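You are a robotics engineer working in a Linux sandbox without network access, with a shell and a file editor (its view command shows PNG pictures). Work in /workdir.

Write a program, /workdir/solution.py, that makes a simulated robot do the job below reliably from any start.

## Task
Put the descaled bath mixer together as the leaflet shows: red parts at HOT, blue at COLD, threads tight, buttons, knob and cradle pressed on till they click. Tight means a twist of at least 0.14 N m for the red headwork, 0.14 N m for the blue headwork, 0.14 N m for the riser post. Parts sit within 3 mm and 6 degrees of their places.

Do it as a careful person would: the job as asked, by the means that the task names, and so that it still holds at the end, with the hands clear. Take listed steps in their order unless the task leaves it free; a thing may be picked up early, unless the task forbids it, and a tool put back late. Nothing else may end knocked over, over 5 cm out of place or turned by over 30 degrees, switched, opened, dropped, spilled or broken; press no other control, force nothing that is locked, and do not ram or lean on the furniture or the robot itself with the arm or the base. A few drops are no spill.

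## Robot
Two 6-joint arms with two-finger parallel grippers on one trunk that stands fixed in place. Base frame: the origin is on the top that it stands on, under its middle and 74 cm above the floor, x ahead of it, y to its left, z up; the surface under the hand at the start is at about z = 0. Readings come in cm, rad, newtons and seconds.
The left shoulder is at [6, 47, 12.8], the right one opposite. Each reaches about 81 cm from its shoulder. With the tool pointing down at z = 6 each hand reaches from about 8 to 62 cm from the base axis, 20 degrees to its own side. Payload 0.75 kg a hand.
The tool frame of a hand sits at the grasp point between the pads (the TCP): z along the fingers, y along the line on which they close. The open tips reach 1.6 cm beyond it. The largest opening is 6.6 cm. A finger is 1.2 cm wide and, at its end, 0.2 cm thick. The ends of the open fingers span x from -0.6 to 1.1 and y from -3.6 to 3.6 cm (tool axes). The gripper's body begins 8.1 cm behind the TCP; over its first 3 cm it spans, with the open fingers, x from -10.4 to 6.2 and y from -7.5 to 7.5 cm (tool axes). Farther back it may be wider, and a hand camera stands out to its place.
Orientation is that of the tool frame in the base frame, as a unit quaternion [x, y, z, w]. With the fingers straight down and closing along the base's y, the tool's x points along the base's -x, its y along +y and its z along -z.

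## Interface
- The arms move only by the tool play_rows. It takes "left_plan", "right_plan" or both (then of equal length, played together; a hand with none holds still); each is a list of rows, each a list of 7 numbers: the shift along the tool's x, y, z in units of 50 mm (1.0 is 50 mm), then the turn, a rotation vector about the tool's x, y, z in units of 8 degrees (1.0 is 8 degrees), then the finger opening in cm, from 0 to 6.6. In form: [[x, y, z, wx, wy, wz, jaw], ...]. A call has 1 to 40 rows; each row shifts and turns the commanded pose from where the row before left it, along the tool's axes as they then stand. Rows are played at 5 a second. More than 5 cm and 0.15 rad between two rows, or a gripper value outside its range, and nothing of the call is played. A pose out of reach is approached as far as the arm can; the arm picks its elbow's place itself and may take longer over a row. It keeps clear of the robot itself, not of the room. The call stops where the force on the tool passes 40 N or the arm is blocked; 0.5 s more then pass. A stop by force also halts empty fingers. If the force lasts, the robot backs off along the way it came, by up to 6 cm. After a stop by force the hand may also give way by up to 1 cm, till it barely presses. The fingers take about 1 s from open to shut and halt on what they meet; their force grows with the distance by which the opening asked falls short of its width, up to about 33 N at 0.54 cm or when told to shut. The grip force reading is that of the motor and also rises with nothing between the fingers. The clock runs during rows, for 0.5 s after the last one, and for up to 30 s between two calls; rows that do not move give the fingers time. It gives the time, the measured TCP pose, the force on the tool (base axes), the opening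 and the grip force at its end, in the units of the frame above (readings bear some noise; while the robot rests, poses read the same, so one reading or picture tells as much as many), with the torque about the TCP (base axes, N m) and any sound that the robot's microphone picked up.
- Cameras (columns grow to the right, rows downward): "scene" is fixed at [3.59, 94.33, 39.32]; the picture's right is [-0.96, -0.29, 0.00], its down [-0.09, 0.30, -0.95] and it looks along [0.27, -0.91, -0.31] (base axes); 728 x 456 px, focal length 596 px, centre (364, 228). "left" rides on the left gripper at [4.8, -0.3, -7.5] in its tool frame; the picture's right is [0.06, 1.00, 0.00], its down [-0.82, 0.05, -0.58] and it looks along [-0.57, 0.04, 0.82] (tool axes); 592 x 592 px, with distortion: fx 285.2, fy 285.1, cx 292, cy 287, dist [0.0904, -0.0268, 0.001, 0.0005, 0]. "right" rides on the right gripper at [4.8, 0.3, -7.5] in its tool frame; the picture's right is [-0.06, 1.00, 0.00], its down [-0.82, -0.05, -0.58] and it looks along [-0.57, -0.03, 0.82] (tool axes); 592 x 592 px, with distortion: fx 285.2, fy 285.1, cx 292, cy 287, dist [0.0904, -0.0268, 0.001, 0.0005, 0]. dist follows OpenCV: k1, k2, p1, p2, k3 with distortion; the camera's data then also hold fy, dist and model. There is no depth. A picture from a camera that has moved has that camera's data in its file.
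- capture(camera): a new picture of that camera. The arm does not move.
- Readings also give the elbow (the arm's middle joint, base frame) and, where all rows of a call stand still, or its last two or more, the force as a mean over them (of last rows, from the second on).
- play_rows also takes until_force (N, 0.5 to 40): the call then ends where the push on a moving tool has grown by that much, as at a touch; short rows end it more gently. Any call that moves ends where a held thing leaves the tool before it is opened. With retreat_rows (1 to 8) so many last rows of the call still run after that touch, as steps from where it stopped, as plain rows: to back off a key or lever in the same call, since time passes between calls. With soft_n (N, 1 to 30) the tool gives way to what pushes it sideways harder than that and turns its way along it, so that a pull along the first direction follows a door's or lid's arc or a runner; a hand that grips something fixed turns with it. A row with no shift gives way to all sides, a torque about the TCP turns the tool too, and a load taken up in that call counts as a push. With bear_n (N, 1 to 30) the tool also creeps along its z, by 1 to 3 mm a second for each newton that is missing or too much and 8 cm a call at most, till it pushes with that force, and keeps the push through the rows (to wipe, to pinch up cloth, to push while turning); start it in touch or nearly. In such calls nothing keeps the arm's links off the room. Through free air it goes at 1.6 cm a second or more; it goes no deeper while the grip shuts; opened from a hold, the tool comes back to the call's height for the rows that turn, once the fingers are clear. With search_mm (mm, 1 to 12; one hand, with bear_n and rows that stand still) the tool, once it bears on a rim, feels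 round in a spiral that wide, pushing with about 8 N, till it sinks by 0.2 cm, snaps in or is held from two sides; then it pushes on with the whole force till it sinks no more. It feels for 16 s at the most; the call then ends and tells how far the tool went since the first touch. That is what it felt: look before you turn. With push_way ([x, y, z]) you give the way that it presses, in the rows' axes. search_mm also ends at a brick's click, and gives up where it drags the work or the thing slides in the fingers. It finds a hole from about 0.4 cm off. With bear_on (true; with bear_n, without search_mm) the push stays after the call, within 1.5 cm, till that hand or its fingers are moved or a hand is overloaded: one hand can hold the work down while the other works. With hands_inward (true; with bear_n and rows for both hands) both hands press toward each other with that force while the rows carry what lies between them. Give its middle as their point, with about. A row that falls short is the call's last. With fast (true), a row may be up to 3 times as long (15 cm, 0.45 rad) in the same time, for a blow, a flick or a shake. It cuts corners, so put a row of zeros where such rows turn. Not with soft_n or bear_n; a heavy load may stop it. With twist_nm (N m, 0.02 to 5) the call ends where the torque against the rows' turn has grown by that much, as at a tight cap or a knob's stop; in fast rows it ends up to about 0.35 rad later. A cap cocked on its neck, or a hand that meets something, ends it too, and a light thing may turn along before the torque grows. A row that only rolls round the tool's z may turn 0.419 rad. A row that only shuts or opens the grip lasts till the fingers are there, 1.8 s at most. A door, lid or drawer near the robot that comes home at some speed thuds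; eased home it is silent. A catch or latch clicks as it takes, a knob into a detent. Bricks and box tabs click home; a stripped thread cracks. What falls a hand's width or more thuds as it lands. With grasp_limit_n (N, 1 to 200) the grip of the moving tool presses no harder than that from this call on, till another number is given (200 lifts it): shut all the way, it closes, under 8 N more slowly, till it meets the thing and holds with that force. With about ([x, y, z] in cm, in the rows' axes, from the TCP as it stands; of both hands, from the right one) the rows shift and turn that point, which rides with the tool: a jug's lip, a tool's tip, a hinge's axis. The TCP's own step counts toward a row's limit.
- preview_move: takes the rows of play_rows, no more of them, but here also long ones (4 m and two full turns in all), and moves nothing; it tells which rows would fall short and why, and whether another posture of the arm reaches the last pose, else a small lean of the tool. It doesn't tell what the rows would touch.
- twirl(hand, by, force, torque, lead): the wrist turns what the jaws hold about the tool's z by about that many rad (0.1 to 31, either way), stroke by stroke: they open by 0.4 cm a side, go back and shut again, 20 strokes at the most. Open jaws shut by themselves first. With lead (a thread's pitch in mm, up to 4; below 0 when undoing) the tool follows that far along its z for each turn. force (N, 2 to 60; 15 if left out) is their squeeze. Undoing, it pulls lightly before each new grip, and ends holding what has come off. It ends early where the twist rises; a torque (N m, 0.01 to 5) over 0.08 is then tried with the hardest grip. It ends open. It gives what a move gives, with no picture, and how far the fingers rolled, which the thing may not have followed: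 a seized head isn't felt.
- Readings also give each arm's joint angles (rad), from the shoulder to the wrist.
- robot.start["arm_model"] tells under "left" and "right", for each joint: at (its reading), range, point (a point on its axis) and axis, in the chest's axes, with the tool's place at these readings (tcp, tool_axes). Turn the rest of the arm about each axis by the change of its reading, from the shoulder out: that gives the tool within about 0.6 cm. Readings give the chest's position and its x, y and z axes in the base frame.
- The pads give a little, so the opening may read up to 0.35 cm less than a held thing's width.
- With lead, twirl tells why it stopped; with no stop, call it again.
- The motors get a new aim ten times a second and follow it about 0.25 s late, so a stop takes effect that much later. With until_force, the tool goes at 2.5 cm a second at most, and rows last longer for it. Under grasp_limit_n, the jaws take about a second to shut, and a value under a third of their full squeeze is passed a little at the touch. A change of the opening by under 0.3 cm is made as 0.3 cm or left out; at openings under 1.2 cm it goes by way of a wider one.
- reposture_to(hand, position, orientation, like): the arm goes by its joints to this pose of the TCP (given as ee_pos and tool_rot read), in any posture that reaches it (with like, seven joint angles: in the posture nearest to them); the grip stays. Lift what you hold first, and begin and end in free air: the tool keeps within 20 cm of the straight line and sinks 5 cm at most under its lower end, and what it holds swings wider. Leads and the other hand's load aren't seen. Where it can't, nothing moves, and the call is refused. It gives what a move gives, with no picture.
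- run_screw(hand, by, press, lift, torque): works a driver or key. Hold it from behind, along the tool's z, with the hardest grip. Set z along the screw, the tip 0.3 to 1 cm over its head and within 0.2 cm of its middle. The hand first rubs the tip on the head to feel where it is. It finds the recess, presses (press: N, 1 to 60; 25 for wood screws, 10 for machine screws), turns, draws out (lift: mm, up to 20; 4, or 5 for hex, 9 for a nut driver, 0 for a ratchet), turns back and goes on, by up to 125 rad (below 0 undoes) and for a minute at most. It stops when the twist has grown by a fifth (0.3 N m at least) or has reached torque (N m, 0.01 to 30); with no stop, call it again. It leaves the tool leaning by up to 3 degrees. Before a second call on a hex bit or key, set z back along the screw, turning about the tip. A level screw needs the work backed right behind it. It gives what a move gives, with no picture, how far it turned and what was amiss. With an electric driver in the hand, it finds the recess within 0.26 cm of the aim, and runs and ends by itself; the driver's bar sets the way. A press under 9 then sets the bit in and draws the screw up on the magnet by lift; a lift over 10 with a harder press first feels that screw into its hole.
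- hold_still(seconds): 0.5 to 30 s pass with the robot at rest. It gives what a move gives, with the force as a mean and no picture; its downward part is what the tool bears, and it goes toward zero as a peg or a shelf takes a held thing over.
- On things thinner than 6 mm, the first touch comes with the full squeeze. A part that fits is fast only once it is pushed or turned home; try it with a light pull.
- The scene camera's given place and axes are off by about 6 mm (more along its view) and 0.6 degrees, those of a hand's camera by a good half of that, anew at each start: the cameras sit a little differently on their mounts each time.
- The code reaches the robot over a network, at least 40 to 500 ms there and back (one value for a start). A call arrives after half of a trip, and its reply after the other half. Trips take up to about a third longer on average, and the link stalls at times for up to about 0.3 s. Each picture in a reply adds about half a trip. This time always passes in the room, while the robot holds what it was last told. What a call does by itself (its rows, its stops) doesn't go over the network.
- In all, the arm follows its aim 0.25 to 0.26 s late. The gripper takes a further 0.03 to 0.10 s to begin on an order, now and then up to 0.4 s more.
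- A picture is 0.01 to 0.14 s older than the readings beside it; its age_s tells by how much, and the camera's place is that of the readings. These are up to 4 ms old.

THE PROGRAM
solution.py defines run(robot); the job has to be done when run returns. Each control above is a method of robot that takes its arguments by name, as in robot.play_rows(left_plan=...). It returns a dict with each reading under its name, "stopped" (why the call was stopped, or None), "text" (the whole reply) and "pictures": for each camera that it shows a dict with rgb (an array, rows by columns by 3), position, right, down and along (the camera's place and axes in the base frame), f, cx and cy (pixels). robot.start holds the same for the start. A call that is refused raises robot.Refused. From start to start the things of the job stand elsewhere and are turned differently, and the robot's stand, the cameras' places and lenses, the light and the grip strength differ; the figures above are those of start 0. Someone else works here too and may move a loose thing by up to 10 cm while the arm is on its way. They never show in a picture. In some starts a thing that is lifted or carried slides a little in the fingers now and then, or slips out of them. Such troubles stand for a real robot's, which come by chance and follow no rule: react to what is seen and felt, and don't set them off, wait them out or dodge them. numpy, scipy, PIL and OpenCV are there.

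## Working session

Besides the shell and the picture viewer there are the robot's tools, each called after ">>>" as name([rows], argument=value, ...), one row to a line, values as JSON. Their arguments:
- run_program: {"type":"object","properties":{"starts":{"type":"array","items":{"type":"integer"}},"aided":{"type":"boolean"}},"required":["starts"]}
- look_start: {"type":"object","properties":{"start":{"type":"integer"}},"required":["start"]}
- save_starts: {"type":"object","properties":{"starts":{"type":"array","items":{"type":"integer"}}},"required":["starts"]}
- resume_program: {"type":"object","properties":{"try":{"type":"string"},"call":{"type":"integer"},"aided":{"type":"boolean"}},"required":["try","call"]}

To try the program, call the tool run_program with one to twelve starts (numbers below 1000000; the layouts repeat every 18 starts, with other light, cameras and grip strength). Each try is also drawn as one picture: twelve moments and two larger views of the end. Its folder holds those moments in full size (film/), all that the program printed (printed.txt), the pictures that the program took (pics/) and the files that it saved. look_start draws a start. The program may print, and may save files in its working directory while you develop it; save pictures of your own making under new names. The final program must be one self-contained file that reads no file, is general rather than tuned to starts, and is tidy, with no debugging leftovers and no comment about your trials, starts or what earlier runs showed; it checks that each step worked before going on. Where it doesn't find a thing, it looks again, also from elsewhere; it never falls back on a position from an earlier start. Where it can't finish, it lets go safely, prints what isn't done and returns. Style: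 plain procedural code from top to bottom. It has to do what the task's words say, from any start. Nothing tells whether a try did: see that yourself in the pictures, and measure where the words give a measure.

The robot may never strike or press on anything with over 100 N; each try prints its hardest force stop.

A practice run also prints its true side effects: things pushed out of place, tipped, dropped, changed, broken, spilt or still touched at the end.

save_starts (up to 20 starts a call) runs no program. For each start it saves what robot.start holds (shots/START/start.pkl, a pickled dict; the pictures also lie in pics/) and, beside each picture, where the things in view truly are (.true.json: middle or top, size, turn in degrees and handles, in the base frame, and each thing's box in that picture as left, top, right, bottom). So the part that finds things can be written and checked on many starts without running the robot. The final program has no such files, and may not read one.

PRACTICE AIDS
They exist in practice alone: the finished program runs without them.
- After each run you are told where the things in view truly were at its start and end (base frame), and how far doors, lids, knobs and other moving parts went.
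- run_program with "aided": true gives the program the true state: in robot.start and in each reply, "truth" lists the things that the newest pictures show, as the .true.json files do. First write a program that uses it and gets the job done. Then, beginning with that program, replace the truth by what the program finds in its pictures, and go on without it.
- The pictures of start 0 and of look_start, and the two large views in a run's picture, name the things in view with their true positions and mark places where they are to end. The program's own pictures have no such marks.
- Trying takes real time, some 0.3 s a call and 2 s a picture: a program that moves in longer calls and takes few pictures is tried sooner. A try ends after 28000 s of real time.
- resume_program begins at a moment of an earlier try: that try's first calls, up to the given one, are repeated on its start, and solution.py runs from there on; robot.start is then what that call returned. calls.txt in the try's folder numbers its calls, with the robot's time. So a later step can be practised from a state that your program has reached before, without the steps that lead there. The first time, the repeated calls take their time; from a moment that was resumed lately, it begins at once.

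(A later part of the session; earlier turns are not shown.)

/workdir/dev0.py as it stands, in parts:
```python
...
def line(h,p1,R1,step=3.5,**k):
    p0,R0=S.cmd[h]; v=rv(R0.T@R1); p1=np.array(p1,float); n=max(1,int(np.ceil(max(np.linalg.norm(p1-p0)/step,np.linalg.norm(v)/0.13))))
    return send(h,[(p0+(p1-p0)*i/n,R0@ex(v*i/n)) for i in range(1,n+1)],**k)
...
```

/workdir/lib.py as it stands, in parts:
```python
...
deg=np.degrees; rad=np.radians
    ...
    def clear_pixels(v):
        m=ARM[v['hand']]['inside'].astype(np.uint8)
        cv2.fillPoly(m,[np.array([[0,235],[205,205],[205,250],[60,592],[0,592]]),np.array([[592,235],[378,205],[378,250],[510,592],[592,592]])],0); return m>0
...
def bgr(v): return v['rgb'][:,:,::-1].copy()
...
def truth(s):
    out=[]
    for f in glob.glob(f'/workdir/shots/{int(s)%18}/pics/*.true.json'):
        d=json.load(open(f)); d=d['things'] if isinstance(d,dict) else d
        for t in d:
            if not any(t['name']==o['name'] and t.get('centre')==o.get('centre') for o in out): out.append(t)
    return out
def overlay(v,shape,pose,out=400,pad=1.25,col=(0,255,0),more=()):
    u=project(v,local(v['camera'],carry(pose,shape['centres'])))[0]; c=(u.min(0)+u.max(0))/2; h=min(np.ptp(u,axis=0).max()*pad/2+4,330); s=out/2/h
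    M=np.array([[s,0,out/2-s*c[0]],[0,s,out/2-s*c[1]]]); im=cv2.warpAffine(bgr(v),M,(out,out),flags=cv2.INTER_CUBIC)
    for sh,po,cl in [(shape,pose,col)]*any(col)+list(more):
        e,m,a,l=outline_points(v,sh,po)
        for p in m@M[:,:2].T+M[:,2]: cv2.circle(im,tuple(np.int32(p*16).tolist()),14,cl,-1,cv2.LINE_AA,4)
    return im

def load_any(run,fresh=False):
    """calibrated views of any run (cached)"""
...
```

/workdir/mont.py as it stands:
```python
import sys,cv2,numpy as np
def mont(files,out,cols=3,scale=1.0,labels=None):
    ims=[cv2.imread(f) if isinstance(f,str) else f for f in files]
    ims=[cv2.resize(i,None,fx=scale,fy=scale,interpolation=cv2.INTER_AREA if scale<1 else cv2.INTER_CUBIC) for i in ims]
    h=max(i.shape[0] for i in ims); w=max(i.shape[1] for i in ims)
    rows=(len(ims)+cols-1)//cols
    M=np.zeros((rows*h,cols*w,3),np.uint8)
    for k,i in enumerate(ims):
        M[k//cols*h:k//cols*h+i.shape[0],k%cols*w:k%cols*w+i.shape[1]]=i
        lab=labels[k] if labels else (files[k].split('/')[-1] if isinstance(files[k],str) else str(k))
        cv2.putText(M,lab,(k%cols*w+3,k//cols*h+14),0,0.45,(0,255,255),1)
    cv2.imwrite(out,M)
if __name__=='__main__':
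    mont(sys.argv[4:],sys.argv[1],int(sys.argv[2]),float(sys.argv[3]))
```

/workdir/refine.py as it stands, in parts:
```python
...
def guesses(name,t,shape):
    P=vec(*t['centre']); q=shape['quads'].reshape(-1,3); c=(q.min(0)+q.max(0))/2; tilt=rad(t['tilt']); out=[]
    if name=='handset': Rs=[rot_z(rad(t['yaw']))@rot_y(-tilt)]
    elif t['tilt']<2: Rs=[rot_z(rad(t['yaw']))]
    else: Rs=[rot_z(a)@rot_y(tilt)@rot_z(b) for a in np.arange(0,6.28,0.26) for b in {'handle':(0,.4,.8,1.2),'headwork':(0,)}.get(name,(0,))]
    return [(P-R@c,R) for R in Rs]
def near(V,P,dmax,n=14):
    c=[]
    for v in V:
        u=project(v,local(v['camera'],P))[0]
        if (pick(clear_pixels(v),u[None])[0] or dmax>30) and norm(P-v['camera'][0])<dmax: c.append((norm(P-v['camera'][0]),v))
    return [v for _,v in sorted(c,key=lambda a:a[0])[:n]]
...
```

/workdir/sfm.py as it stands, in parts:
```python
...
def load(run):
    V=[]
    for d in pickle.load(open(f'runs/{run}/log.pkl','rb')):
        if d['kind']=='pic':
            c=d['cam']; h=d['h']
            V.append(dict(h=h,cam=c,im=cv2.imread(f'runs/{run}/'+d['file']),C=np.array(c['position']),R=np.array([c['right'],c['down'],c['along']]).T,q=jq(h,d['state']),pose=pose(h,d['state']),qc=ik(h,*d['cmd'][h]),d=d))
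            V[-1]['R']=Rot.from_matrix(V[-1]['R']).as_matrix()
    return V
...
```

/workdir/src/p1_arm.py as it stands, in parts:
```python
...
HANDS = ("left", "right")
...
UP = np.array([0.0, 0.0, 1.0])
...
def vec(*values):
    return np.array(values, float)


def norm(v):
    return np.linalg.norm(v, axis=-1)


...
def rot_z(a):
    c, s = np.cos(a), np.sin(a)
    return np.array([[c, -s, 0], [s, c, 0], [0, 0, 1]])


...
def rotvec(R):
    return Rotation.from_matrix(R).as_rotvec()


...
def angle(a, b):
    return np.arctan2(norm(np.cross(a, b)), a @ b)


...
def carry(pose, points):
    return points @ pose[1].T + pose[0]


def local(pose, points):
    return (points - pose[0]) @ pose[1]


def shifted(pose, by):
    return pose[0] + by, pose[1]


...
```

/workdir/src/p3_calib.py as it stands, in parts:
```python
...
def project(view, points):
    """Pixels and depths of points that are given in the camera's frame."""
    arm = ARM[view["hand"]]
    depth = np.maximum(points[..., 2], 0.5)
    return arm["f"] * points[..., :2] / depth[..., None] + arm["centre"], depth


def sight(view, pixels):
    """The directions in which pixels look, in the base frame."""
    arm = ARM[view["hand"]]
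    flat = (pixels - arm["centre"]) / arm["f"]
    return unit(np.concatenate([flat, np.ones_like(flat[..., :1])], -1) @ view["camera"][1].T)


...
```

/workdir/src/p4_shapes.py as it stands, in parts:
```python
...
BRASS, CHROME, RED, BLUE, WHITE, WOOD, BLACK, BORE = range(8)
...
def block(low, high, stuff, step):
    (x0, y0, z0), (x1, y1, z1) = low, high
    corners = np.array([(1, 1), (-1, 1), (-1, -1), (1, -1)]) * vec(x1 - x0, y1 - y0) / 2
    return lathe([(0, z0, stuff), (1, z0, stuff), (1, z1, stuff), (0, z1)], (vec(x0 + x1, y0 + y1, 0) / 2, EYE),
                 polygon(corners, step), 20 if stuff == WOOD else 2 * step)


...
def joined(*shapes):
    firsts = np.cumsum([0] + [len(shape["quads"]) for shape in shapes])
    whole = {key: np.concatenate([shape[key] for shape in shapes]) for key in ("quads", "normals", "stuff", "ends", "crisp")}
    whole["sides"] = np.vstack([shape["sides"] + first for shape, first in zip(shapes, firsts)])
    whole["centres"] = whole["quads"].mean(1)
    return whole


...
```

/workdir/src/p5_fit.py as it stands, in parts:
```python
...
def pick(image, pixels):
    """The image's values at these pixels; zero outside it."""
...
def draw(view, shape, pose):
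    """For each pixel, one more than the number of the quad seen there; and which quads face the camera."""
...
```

View /workdir/v/a.png

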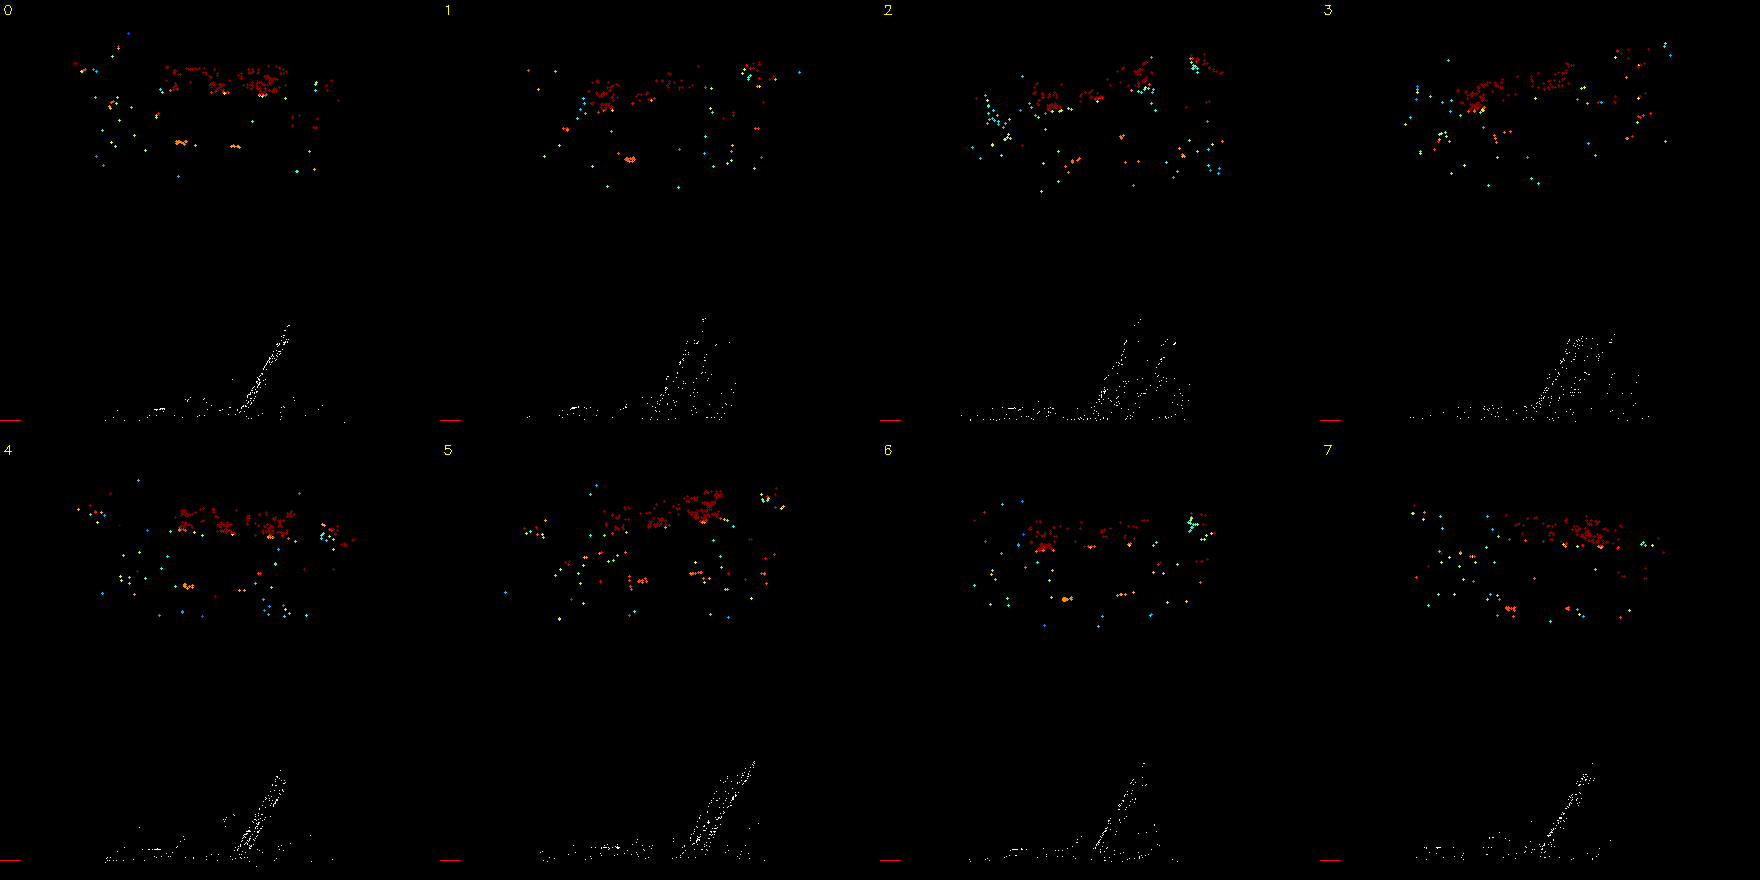

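```bash
cd /workdir && cat > gt.py <<'E'
"""gt.py: truth-initialised fits for the survey runs -> runs/X/gt.pkl"""
from lib import *
from refine import guesses,near
NAMES={'bath mixer body':'mixer','washer jumper':'jumper','bell shroud':'shroud','diverter piston':'piston','cross handle':'handle','shower handset':'handset','red headwork':'red headwork','blue headwork':'blue headwork','red index button':'red button','blue index button':'blue button','diverter knob':'knob','riser post':'riser','handset cradle':'cradle'}
def shape_of(k):
    w=k.split(); return globals()[w[-1]+'_shape'](*([{'red':RED,'blue':BLUE}[w[0]]] if len(w)>1 else []))
SH={k:shape_of(k) for k in NAMES.values()}
if __name__=='__main__':
  for s in map(int,sys.argv[1:]):
    run='007_start%d'%s; V=load_any(run); out=[]; offs=[]
    for t in sorted(truth(s),key=lambda t:t['tilt']>2):
        if t['name'] not in NAMES: continue
        k=NAMES[t['name']]; W=near(V,vec(*t['centre']),45 if k=='mixer' else 29.9,12 if k=='mixer' else 7)
        if len(W)<5: W=[v for v in near(V,vec(*t['centre']),45,18) if pick(clear_pixels(v),project(v,local(v['camera'],vec(*t['centre'])))[0][None])[0]][:7]
        G=guesses(k.split()[-1],t,SH[k]); o=np.zeros(3)
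        if offs: w=np.array([1/(25+norm(a-G[0][0])**2) for a,b in offs]); o=w@np.array([b for a,b in offs])/w.sum()
        r=[fit(SH[k],shifted(g,o),W[:4] if len(G)>1 else W,[.5]*3+[.1]*3,(0.7,0.3)) +(g,) for g in G]; b=max(r,key=lambda a:a[1])
        p,sup,_=fit(SH[k],b[0],W,[.5]*3+[.2]*3,(0.3,0.15,0.1)); out.append((k,p,sup))
        if t['tilt']<2: offs.append((p[0],p[0]-b[3][0]))
        print(s,k,len(W),'%.2f'%sup,p[0]-b[3][0],t['tilt'],int(deg(angle(p[1][:,2],UP))),flush=True)
    pickle.dump(out,open(f'runs/{run}/gt.pkl','wb'))
E
(python3 gt.py 0 1 2 3 > a.txt &  python3 gt.py 5 7 9 11 > b.txt; wait); head -32 a.txt; cat a.txt b.txt | awk '{for(i=1;i<=NF;i++) if ($i ~ /^0\.[0-9][0-9]$/) {if ($i<0.5) print; break}}'
```

```text
0 mixer 12 0.61 [ 0.71 -0.45 -0.08] 0 0
0 jumper 5 0.72 [ 0.94 -0.21  0.23] 0 0
0 jumper 5 0.73 [ 1.02 -0.16  0.19] 0 2
0 piston 5 0.70 [ 0.78 -0.26  0.11] 0 0
0 handle 5 0.58 [ 0.26 -0.48 -0.15] 0 2
0 handle 4 0.56 [ 0.2  -0.52 -0.14] 0 1
0 red button 5 0.65 [ 0.82 -0.13  0.08] 0 0
0 blue button 6 0.69 [ 0.61 -0.2  -0.18] 0 2
0 knob 6 0.57 [ 0.83 -0.31  0.17] 0 2
0 riser 5 0.57 [ 0.44 -0.68 -0.24] 0 0
0 cradle 7 0.56 [ 0.22 -0.55 -0.11] 0 0
0 shroud 5 0.59 [ 1.05 -0.27  0.01] 13 14
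0 shroud 7 0.64 [ 0.77 -0.32  0.03] 21 21
0 handset 5 0.63 [ 0.2  -0.7  -0.24] 6 5
0 red headwork 4 0.70 [ 1.31 -0.54 -0.02] 98 96
0 blue headwork 6 0.70 [ 1.1  -0.27  0.17] 90 89
1 mixer 12 0.67 [ 0.31 -0.21 -0.03] 0 0
1 jumper 7 0.75 [ 0.1  -0.27  0.28] 0 0
1 shroud 7 0.69 [ 0.13 -0.23  0.11] 0 0
1 piston 5 0.73 [ 0.19 -0.28  0.23] 0 0
1 handle 7 0.70 [ 0.22 -0.15  0.14] 0 0
1 red button 6 0.69 [ 0.17 -0.35  0.14] 0 1
1 blue button 7 0.70 [ 0.21 -0.34  0.13] 0 0
1 knob 6 0.65 [ 0.19 -0.32  0.27] 0 1
1 cradle 7 0.70 [ 0.24 -0.1   0.15] 0 0
1 shroud 7 0.68 [-0.02  0.14  0.12] 18 17
1 jumper 2 0.76 [ 0.22 -0.89  0.08] 104 105
1 handle 7 0.68 [ 0.34 -0.21  0.08] 33 33
1 handset 7 0.70 [ 0.16 -0.21 -0.11] 7 7
1 red headwork 6 0.74 [0.55 0.09 0.18] 90 89
1 blue headwork 6 0.74 [ 0.09 -0.36  0.21] 90 90
1 riser 7 0.67 [ 0.33 -0.36 -0.06] 96 94
7 mixer 12 0.35 [ 0.04 -0.03  0.22] 0 1
```

```bash
cd /workdir && cat > t_col.py <<'E'
from lib import *
from gt import SH
def logs(rgb): return np.log(rgb.astype(np.float32)+6)
def feats(L): return np.stack([L[...,0]-L[...,1],L[...,2]-L[...,1],L.mean(-1)],-1)
S=[]; rng=np.random.default_rng(0)
for s in (0,1,2,3,5,7,9,11):
    run='007_start%d'%s; V=load_any(run); GT=pickle.load(open(f'runs/{run}/gt.pkl','rb'))
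    for h in HANDS:
        W=[v for v in V if v['hand']==h]; F=[]
        for v in W:
            f=feats(logs(cv2.GaussianBlur(v['rgb'],(0,0),0.7))); v['f']=f
            g=np.dstack(np.meshgrid(np.arange(0,592,6.),np.arange(0,592,6.))).reshape(-1,2); g=g[pick(clear_pixels(v),g)]
            r=sight(v,g); P=v['camera'][0]-r*(v['camera'][0][2]/np.minimum(r[:,2:],-1e-3))
            ok=(P[:,0]>8)&(P[:,0]<45)&(abs(P[:,1])<55); v['g']=pick(f,g[ok]); F.append(v['g'])
        F=np.vstack(F); c=np.median(F[F[:,2]>np.median(F[:,2])],0)
        print(s,h,c,' '.join('%.2f/%.2f/%.1f'%(*(np.median(v['g'][v['g'][:,2]>np.median(v['g'][:,2])],0)-c),) for v in W))
        for v in W:
            f=v['f']-c; lab=np.full(f.shape[:2],-1); dep=np.full(f.shape[:2],1e3)
            for k,p,sup in GT:
                if sup<0.5: continue
                im,_,d=draw(v,SH[k],p); m=d[im]<dep; dep[m]=d[im][m]; lab[m]=np.r_[0,SH[k]['stuff']][im][m]
            for st in range(8):
                m=cv2.erode(np.uint8((lab==st)&clear_pixels(v)),np.ones((3,3),np.uint8))>0
                x=f[m]; S+= [np.c_[x[rng.permutation(len(x))[:60]],np.full(min(60,len(x)),st)]]
            x=v['g']-c; S+=[np.c_[x[rng.permutation(len(x))[:200]],np.full(min(200,len(x)),8)]]
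S=np.vstack(S); pickle.dump(S,open('col.pkl','wb')); ims=[]
for st,name in ((8,'ground'),(BRASS,'brass'),(CHROME,'chrome'),(RED,'red'),(BLUE,'blue'),(WHITE,'white'),(BLACK,'black')):
    im=np.zeros((440,440,3),np.uint8); x=S[S[:,3]==st]
    for k in np.arange(-2,2.1,0.5): cv2.line(im,(int(160+k*130),0),(int(160+k*130),440),(60,60,60)); cv2.line(im,(0,int(180-k*130)),(440,int(180-k*130)),(60,60,60))
    col=cv2.applyColorMap(np.uint8(np.clip(200+x[:,2]*100,0,255))[:,None],cv2.COLORMAP_JET)[:,0]
    u=np.clip(np.int32(160+x[:,0]*130),0,439); w=np.clip(np.int32(180-x[:,1]*130),0,439); im[w,u]=col; cv2.putText(im,name,(300,20),0,0.6,(255,255,255)); ims.append(im)
mont(ims,'v/a.png',4)
E
python3 t_col.py | cut -c1-200 | head -8
```

```text
0 left [ 0.06 -0.16  5.31] -0.00/0.01/0.0 -0.01/0.02/0.1 -0.00/0.01/0.1 0.02/-0.03/-0.1 0.02/-0.04/-0.1 0.01/0.01/-0.0 -0.01/0.01/0.0 -0.00/-0.00/-0.0 0.01/-0.03/-0.1
0 right [-0.04 -0.1   5.31] -0.01/0.02/0.1 -0.01/0.04/0.1 0.01/-0.01/0.1 0.02/-0.05/-0.1 0.00/-0.00/-0.1 0.02/-0.03/-0.3 -0.01/0.04/0.0 0.00/-0.03/-0.1 0.01/-0.02/0.0
1 left [ 0.11 -0.23  5.14] -0.00/-0.01/-0.0 -0.00/-0.00/0.0 -0.00/0.02/0.0 0.00/0.01/0.0 -0.02/0.03/0.1 -0.02/0.06/0.1 -0.01/0.02/0.0 0.01/-0.02/-0.1 0.01/-0.02/-0.1
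1 right [ 0.09 -0.22  5.04] -0.01/0.00/-0.0 -0.01/0.01/0.0 -0.00/0.01/-0.0 0.02/-0.03/-0.1 0.01/0.00/-0.0 0.01/-0.02/-0.1 -0.00/-0.00/-0.0 -0.01/0.02/0.1 0.01/-0.02/-0.1
2 left [ 0.14 -0.29  5.01] -0.00/0.00/0.0 0.00/-0.00/-0.1 -0.01/0.01/0.1 0.01/-0.02/-0.1 -0.02/0.02/0.2 -0.02/0.02/0.1 0.00/-0.00/-0.1 0.04/-0.03/-0.1 0.00/0.00/-0.0
2 right [ 0.13 -0.27  5.07] 0.00/-0.01/0.0 -0.00/0.00/0.0 -0.00/0.01/0.0 0.00/0.01/-0.1 -0.02/0.04/-0.1 0.00/0.01/-0.1 -0.00/-0.01/-0.0 0.01/-0.01/0.0 0.02/-0.02/0.0
3 left [ 0.11 -0.23  5.21] 0.00/-0.00/-0.1 0.02/-0.03/-0.1 -0.00/0.01/0.1 0.02/-0.03/-0.1 -0.01/0.03/0.0 -0.00/0.02/0.0 0.00/-0.00/-0.0 -0.01/0.01/0.1 -0.00/-0.00/-0.0
3 right [ 0.09 -0.21  5.23] -0.00/0.01/0.0 -0.01/0.01/0.0 -0.01/0.02/0.0 0.01/-0.02/-0.0 0.01/-0.01/-0.0 0.01/-0.02/-0.0 0.01/-0.02/-0.0 -0.01/0.01/0.0 0.00/0.00/-0.1
```

View /workdir/v/a.png

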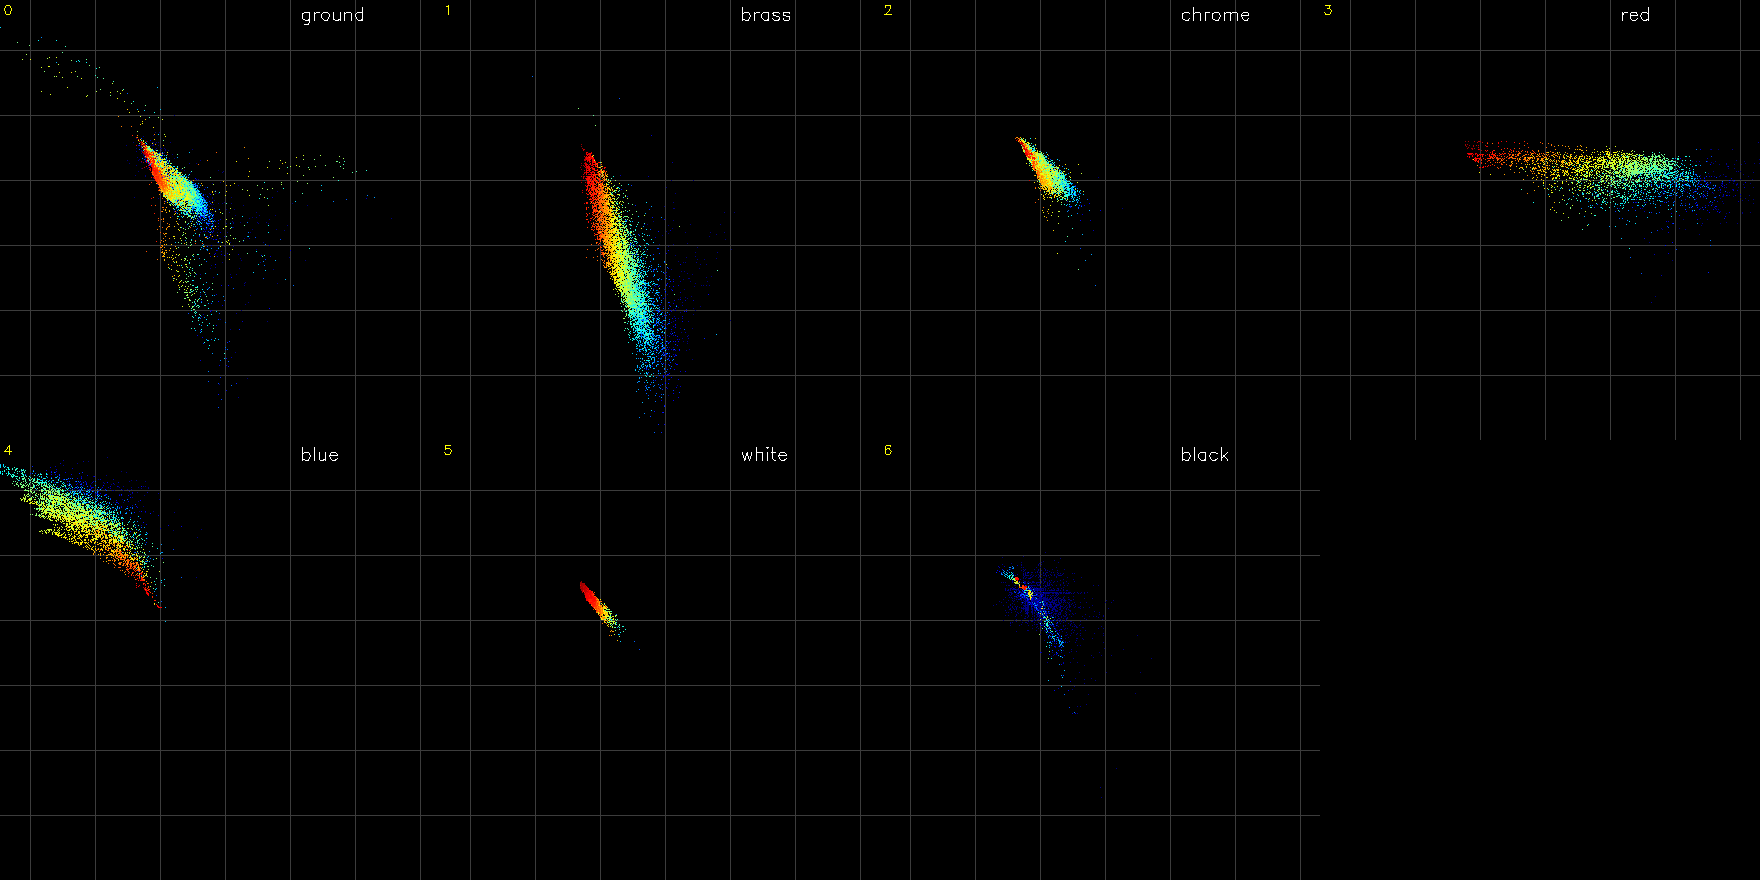

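```bash
cd /workdir && cat > t_rect.py <<'E'
from lib import *
import warnings; warnings.simplefilter('ignore')
ims=[]; st=0.16
X,Y=np.meshgrid(np.arange(60,4,-st),np.arange(58,-58,-st),indexing='ij')
for s in (0,1,7,11):
    V=load_any('007_start%d'%s); P=np.dstack([X,Y,X*0+0.9]); A=[]
    for v in V:
        u,d=project(v,local(v['camera'],P)); im=cv2.remap(bgr(v),np.float32(u),None,cv2.INTER_LINEAR).astype(np.float32)
        im[~(pick(clear_pixels(v),u)&(norm(P-v['camera'][0])<42))]=np.nan; A.append(im)
    ims.append(np.uint8(np.nan_to_num(np.nanmedian(A,0))))
    if s in(0,7): n=(~np.isnan(np.array(A)[...,0])).sum(0); ims.append(cv2.applyColorMap(np.uint8(np.minimum(n,8)*31),cv2.COLORMAP_JET))
mont(ims,'v/a.png',2)
E
python3 t_rect.py
```

```text
(no output)
```

View /workdir/v/a.png

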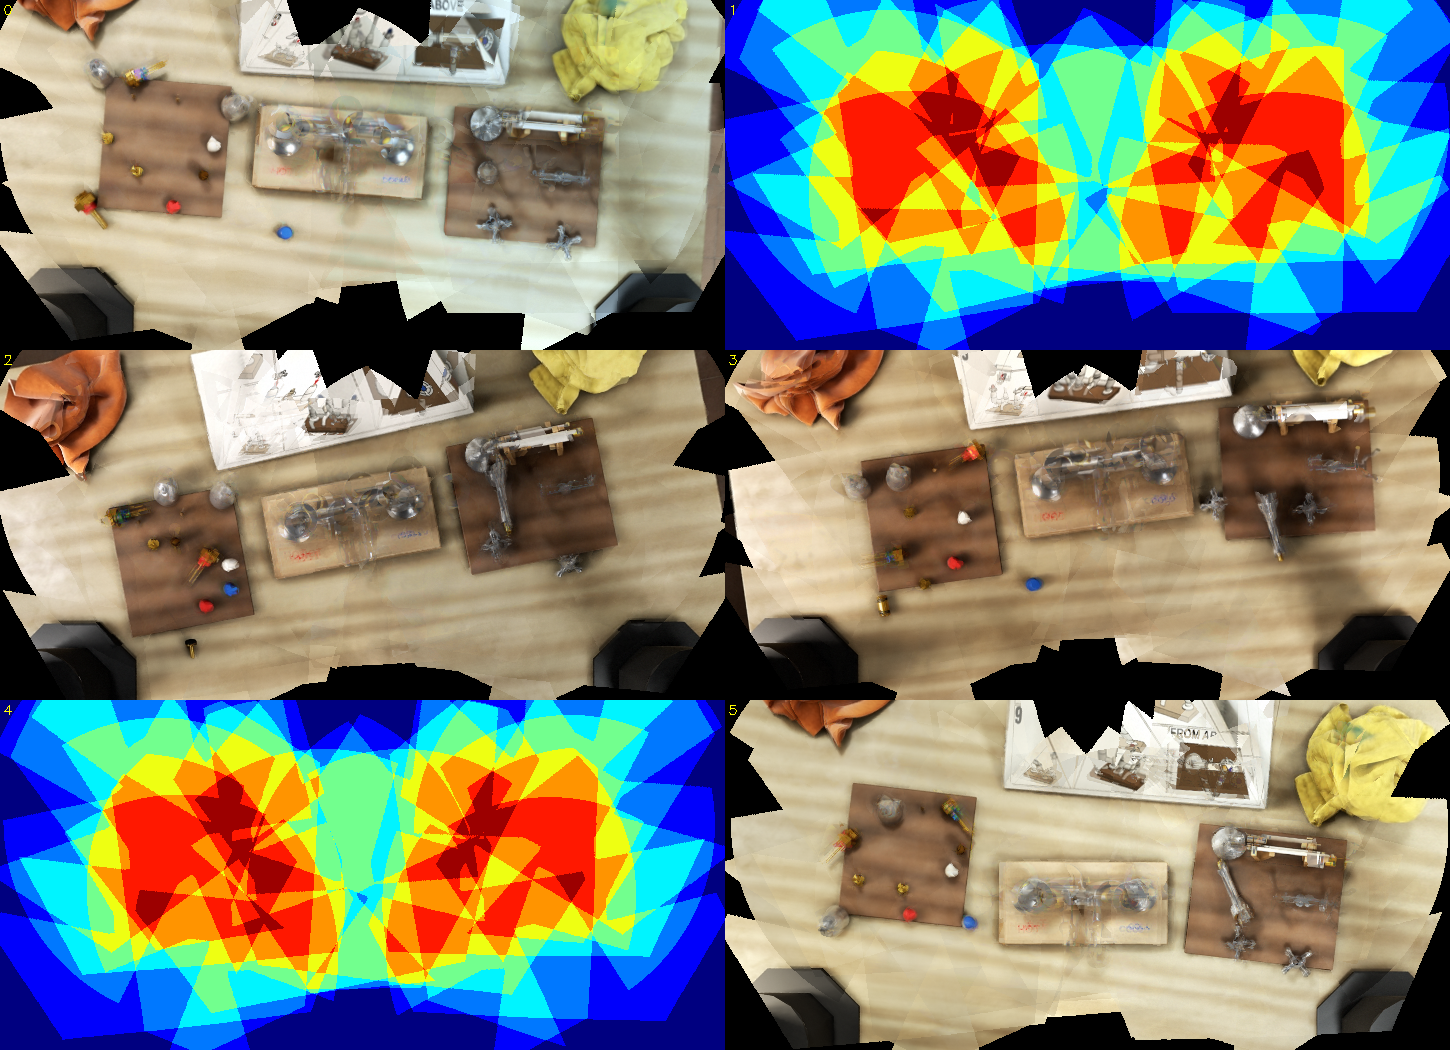

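```bash
cd /workdir && cat > t_mat.py <<'E'
from lib import *
import warnings; warnings.simplefilter('ignore')
st=0.16; X,Y=np.meshgrid(np.arange(60,4,-st),np.arange(58,-58,-st),indexing='ij'); out={}; ims=[]
for s in (0,1,2,3,5,7,9,11):
    V=load_any('007_start%d'%s); P=np.dstack([X,Y,X*0+0.9]); A=[]
    for v in V:
        u,d=project(v,local(v['camera'],P)); im=cv2.remap(v['rgb'],np.float32(u),None,cv2.INTER_LINEAR).astype(np.float32)
        im[~(pick(clear_pixels(v),u)&(norm(P-v['camera'][0])<42))]=np.nan; A.append(im)
    L=np.log(np.nan_to_num(np.nanmedian(A,0))+6); a=L[...,0]-L[...,1]; b=L[...,2]-L[...,1]
    m=np.uint8((a+0.6*b>0.07)&(a<0.6)&(X<53)); m=cv2.morphologyEx(m,cv2.MORPH_OPEN,np.ones((15,15),np.uint8))
    n,lab,stats,_=cv2.connectedComponentsWithStats(m); out[s]=[]
    for k in sorted(1+np.argsort(-stats[1:,4])[:2],key=lambda k:stats[k,0]):
        c,(w,h),an=cv2.minAreaRect(np.float32(np.c_[X[lab==k],Y[lab==k]]))
        if an>45: an-=90; w,h=h,w
        if an<-45: an+=90; w,h=h,w
        sz=vec(21,20,0)/2 if c[1]>0 else vec(21,24,0)/2
        sh=joined(block(-sz,sz+vec(0,0,.8),WOOD,1)); p=(vec(*c,0),rot_z(rad(an)))
        W=[v for v in V if (v['hand']=='left')==(c[1]>0)]
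        p,sup,_=fit(sh,p,W,[1,1,.5,.02,.02,.1],(1.0,0.5,0.25,0.15)); out[s].append(p)
        print(s,'%.1f %.1f'%(w,h),p[0],deg(rotvec(p[1])),'%.2f'%sup)
        if s in(0,7): ims+=[overlay(v,sh,p,440,1.0) for v in W[2:7:4]]
pickle.dump(out,open('mats.pkl','wb')); mont(ims,'v/a.png',4)
E
python3 t_mat.py
```

```text
0 6.9 6.2 [42.02 24.99 -0.27] [ 3.32 -2.87 -4.66] 0.16
0 4.2 3.0 [27.87 23.71  0.67] [ 3.7  -2.62  2.6 ] 0.10
1 20.3 19.9 [26.15 29.07 -0.03] [-0.17 -0.09 10.54] 0.67
1 10.4 9.1 [31.36 24.68 -0.56] [-2.8   0.64  2.86] 0.22
2 21.1 20.0 [24.35 24.94 -0.03] [-0.09 -0.01 14.51] 0.70
2 18.1 23.7 [ 38.85 -31.23  -0.14] [ 0.14  0.2  14.34] 0.68
3 21.2 20.0 [25.37 29.65 -0.06] [-0.19 -0.36 15.16] 0.74
3 18.5 24.1 [ 40.66 -28.04  -0.07] [ 0.09 -0.17 11.46] 0.71
5 21.0 19.8 [35.55 29.13 -0.19] [ 0.09  0.04 -4.6 ] 0.67
5 17.9 23.8 [ 30.84 -28.81  -0.29] [ 0.11 -0.04 -4.59] 0.71
7 21.1 20.0 [33.2  25.01  0.15] [-0.   -0.22  7.97] 0.72
7 18.2 24.0 [ 40.98 -33.42   0.14] [ 0.1  -0.02  3.25] 0.64
9 20.8 19.8 [28.05 29.88 -0.29] [-0.15  0.1   4.83] 0.69
9 17.8 24.0 [ 32.9  -27.91  -0.32] [-0.01  0.12  4.79] 0.69
11 4.4 10.5 [33.36 33.28  0.55] [ -5.22   1.72 -16.17] 0.13
11 8.0 11.0 [37.54 26.81 -0.01] [ 2.25  3.31 10.53] 0.17
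```

View /workdir/v/a.png

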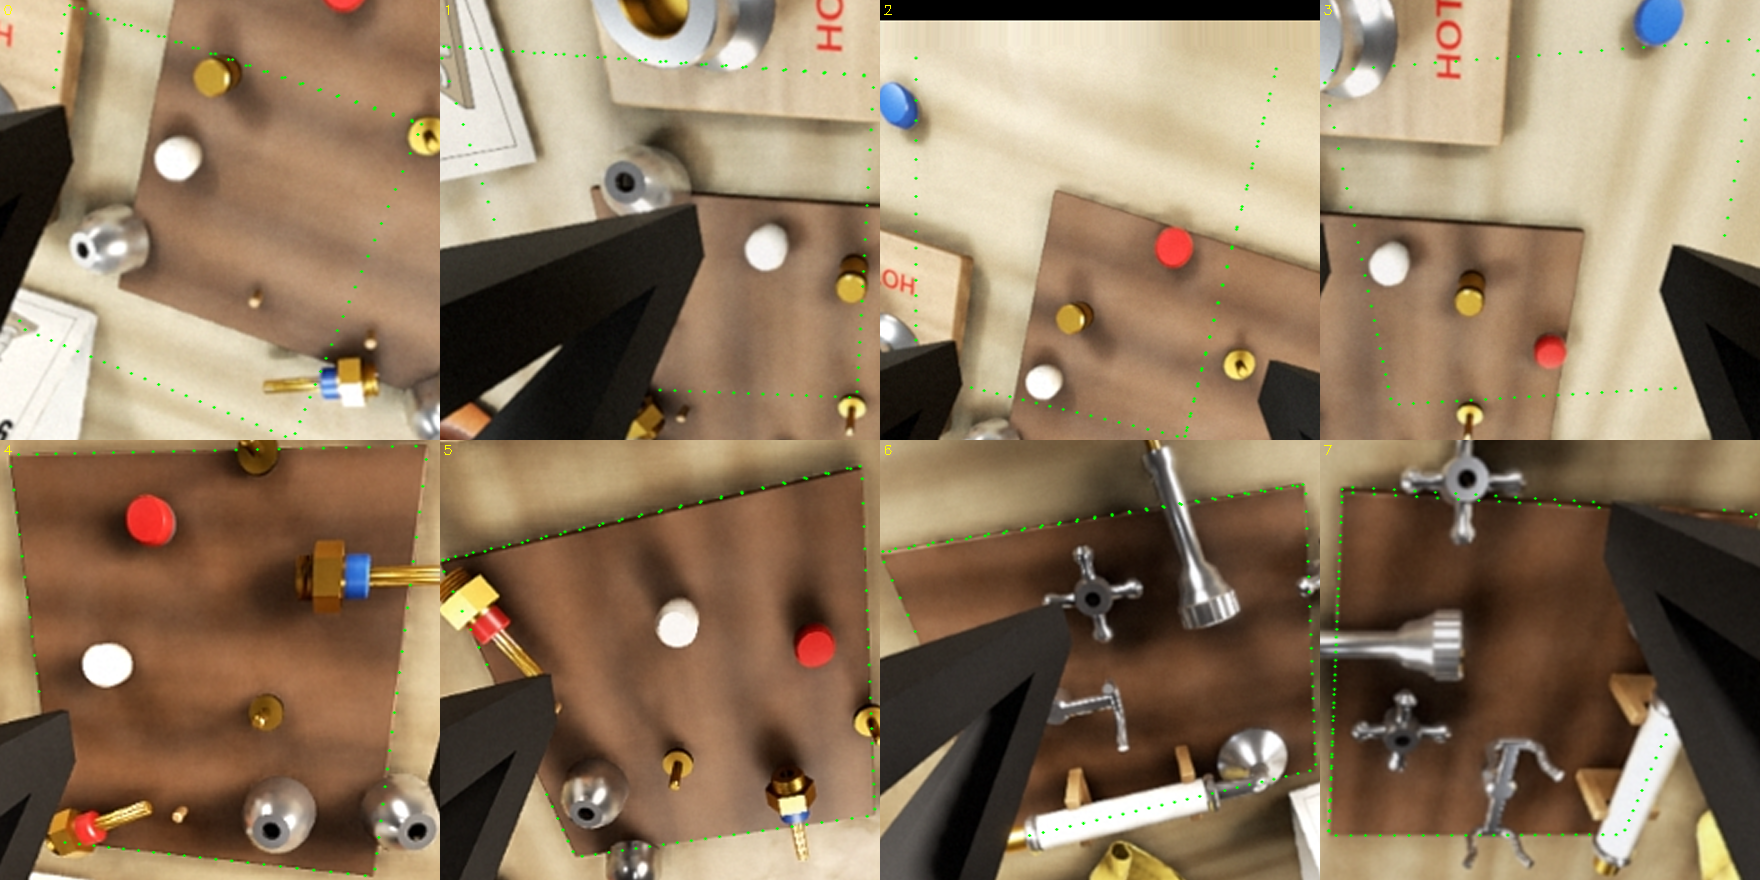

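```bash
cd /workdir && cat > t_peg.py <<'E'
from lib import *
import warnings; warnings.simplefilter('ignore')
M=pickle.load(open('mats.pkl','rb')); ims=[]; st=0.04
for side,zs in ((0,(0.8,2.0,2.8)),(1,(0.8,2.6,4.2))):
  for z in zs:
    X,Y=np.meshgrid(np.arange(12,2,-st),np.arange(12,-12,-st),indexing='ij'); A=[]
    for s in (2,3,5,7,9):
        V=load_any('007_start%d'%s); P=carry(M[s][side],np.dstack([X,Y,X*0+z]))
        for v in V:
            if v['hand']!=HANDS[side]: continue
            u,d=project(v,local(v['camera'],P)); im=cv2.remap(bgr(v),np.float32(u),None,cv2.INTER_LINEAR).astype(np.float32)
            im[~(pick(clear_pixels(v),u)&(norm(P-v['camera'][0])<36))]=np.nan; A.append(im)
    im=np.uint8(np.clip(np.nan_to_num(np.nanmedian(A,0))*1.3,0,255))
    for y in range(-10,11,2): cv2.putText(im,str(y),(int((12-y)/st)-6,245),0,0.35,(0,255,0)); cv2.line(im,(int((12-y)/st),228),(int((12-y)/st),235),(0,255,0))
    for x in range(4,12,2): cv2.putText(im,'-%d'%x,(0,int((12-x)/st)+4),0,0.35,(0,255,0))
    ims.append(im)
mont(ims,'v/a.png',3)
E
python3 t_peg.py
cat > t_col2.py <<'E'
from lib import *
from gt import SH
M=pickle.load(open('mats.pkl','rb'))
def tints(rgb):
    L=np.log(cv2.GaussianBlur(rgb,(0,0),0.7).astype(np.float32)+6); f=L@np.float32([[1,0,1/3],[-1,-1,1/3],[0,1,1/3]])
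    return f
def rough(f):
    g=f[...,2]; return np.log(cv2.GaussianBlur(abs(g-cv2.GaussianBlur(g,(0,0),1.5)),(0,0),1.2)+0.01)
S=[]; rng=np.random.default_rng(0)
for s in (0,1,2,3,5,7,9,11):
    run='007_start%d'%s; V=load_any(run); GT=pickle.load(open(f'runs/{run}/gt.pkl','rb'))
    for h in HANDS:
        W=[v for v in V if v['hand']==h]; F=[]
        for v in W:
            v['f']=f=tints(v['rgb'])
            g=np.dstack(np.meshgrid(np.arange(0,592,4.),np.arange(0,592,4.))).reshape(-1,2); g=g[pick(clear_pixels(v),g)]
            r=sight(v,g); P=v['camera'][0]-r*((v['camera'][0][2]-0.5)/np.minimum(r[:,2:],-1e-3))
            ok=(P[:,0]>16)&(P[:,0]<42)&(abs(P[:,1])<50); v['g']=g[ok]; v['P']=P[ok]; F.append(pick(f,g[ok]))
        F=np.vstack(F); c=np.median(F[F[:,2]>np.median(F[:,2])],0)
        for v in W:
            f=np.dstack([v['f']-c,rough(v['f'])]); lab=np.full(f.shape[:2],-1); dep=np.full(f.shape[:2],1e3); up=np.zeros(f.shape[:2])
            for k,p,sup in GT:
                im,_,d=draw(v,SH[k],p); m=d[im]<dep; dep[m]=d[im][m]; st=SH[k]['stuff'].copy(); n=SH[k]['normals']@p[1].T
                st[(st==CHROME)&(n[:,2]<0.5)]=20
                if sup<0.5: st[:]=20
                lab[m]=np.r_[0,st][im][m]
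            def add(x,st,n): S.append(np.c_[x[rng.permutation(len(x))[:n]],np.full(min(n,len(x)),st)])
            for st in (BRASS,CHROME,RED,BLUE,WHITE,BLACK): add(f[cv2.erode(np.uint8((lab==st)&clear_pixels(v)),np.ones((2,2),np.uint8))>0],st,80)
            if s in (2,3,5,7,9):
                free=~pick(cv2.dilate(np.uint8(lab>=0),np.ones((5,5),np.uint8))>0,v['g']); x=pick(f,v['g'])
                d=np.min([(abs(local(p,v['P'])[:,:2])-vec(10.5,w)).max(1) for p,w in zip(M[s],(10,12))],0)
                add(x[free&(d<-0.5)],9,300); add(x[free&(d>0.5)],WOOD,300)
S=np.vstack(S); pickle.dump(S,open('col.pkl','wb'))
for dim in (3,4):
  G=[]; C=(BRASS,CHROME,RED,BLUE,WHITE,BLACK,WOOD,9)
  for st in C:
    x=S[S[:,4]==st][:,:dim]; w=np.ones(len(x))
    for it in range(20):
        m=w@x/w.sum(); cov=(x-m).T*w@(x-m)/len(x); d2=((x-m)@np.linalg.inv(cov)*(x-m)).sum(1); w=(5+dim)/(5+d2)
    G.append((m,cov))
    if dim==4: print(st,len(x),m,np.sqrt(np.diag(cov)))
  x=S[:,:dim]; ll=np.array([-(5+dim)/2*np.log(1+((x-m)@np.linalg.inv(c)*(x-m)).sum(1)/5)-0.5*np.log(np.linalg.det(c)) for m,c in G]).T
  p=np.exp(ll); p/=p.sum(1,keepdims=True); print(np.array([p[S[:,4]==st].mean(0) for st in C]))
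E
python3 t_col2.py
```

```text
[[0.86 0.01 0.01 0.   0.02 0.02 0.06 0.01]
 [0.02 0.67 0.   0.   0.22 0.04 0.03 0.02]
 [0.01 0.01 0.93 0.01 0.02 0.01 0.   0.01]
 [0.   0.04 0.   0.91 0.01 0.03 0.   0.  ]
 [0.01 0.16 0.   0.   0.78 0.01 0.03 0.01]
 [0.06 0.09 0.   0.   0.01 0.81 0.   0.01]
 [0.04 0.02 0.01 0.   0.04 0.02 0.87 0.01]
 [0.01 0.01 0.   0.   0.   0.02 0.   0.95]]
0 11303 [ 0.17 -0.57 -0.53 -2.22] [0.13 0.36 0.44 0.54]
1 11360 [-0.05  0.17 -0.2  -2.75] [0.04 0.06 0.33 0.64]
2 5795 [ 1.01  0.06 -0.64 -2.8 ] [0.4  0.1  0.4  0.64]
3 7130 [-0.55  0.76 -0.58 -2.88] [0.25 0.19 0.34 0.64]
4 10030 [-0.08  0.18  0.25 -3.42] [0.04 0.05 0.16 0.83]
6 8113 [-0.01  0.15 -2.25 -1.27] [0.13 0.16 0.78 0.45]
5 27000 [ 0.01 -0.01 -0.04 -4.27] [0.04 0.05 0.16 0.18]
9 26889 [ 0.24 -0.1  -0.74 -4.04] [0.04 0.05 0.25 0.23]
[[0.91 0.02 0.01 0.   0.02 0.03 0.   0.  ]
 [0.02 0.7  0.   0.   0.22 0.03 0.01 0.01]
 [0.01 0.01 0.94 0.01 0.02 0.01 0.   0.  ]
 [0.   0.04 0.   0.92 0.01 0.03 0.   0.  ]
 [0.02 0.17 0.   0.   0.79 0.01 0.01 0.  ]
 [0.06 0.08 0.   0.   0.01 0.84 0.   0.  ]
 [0.02 0.02 0.   0.   0.03 0.01 0.9  0.01]
 [0.01 0.01 0.   0.   0.   0.01 0.   0.97]]
```

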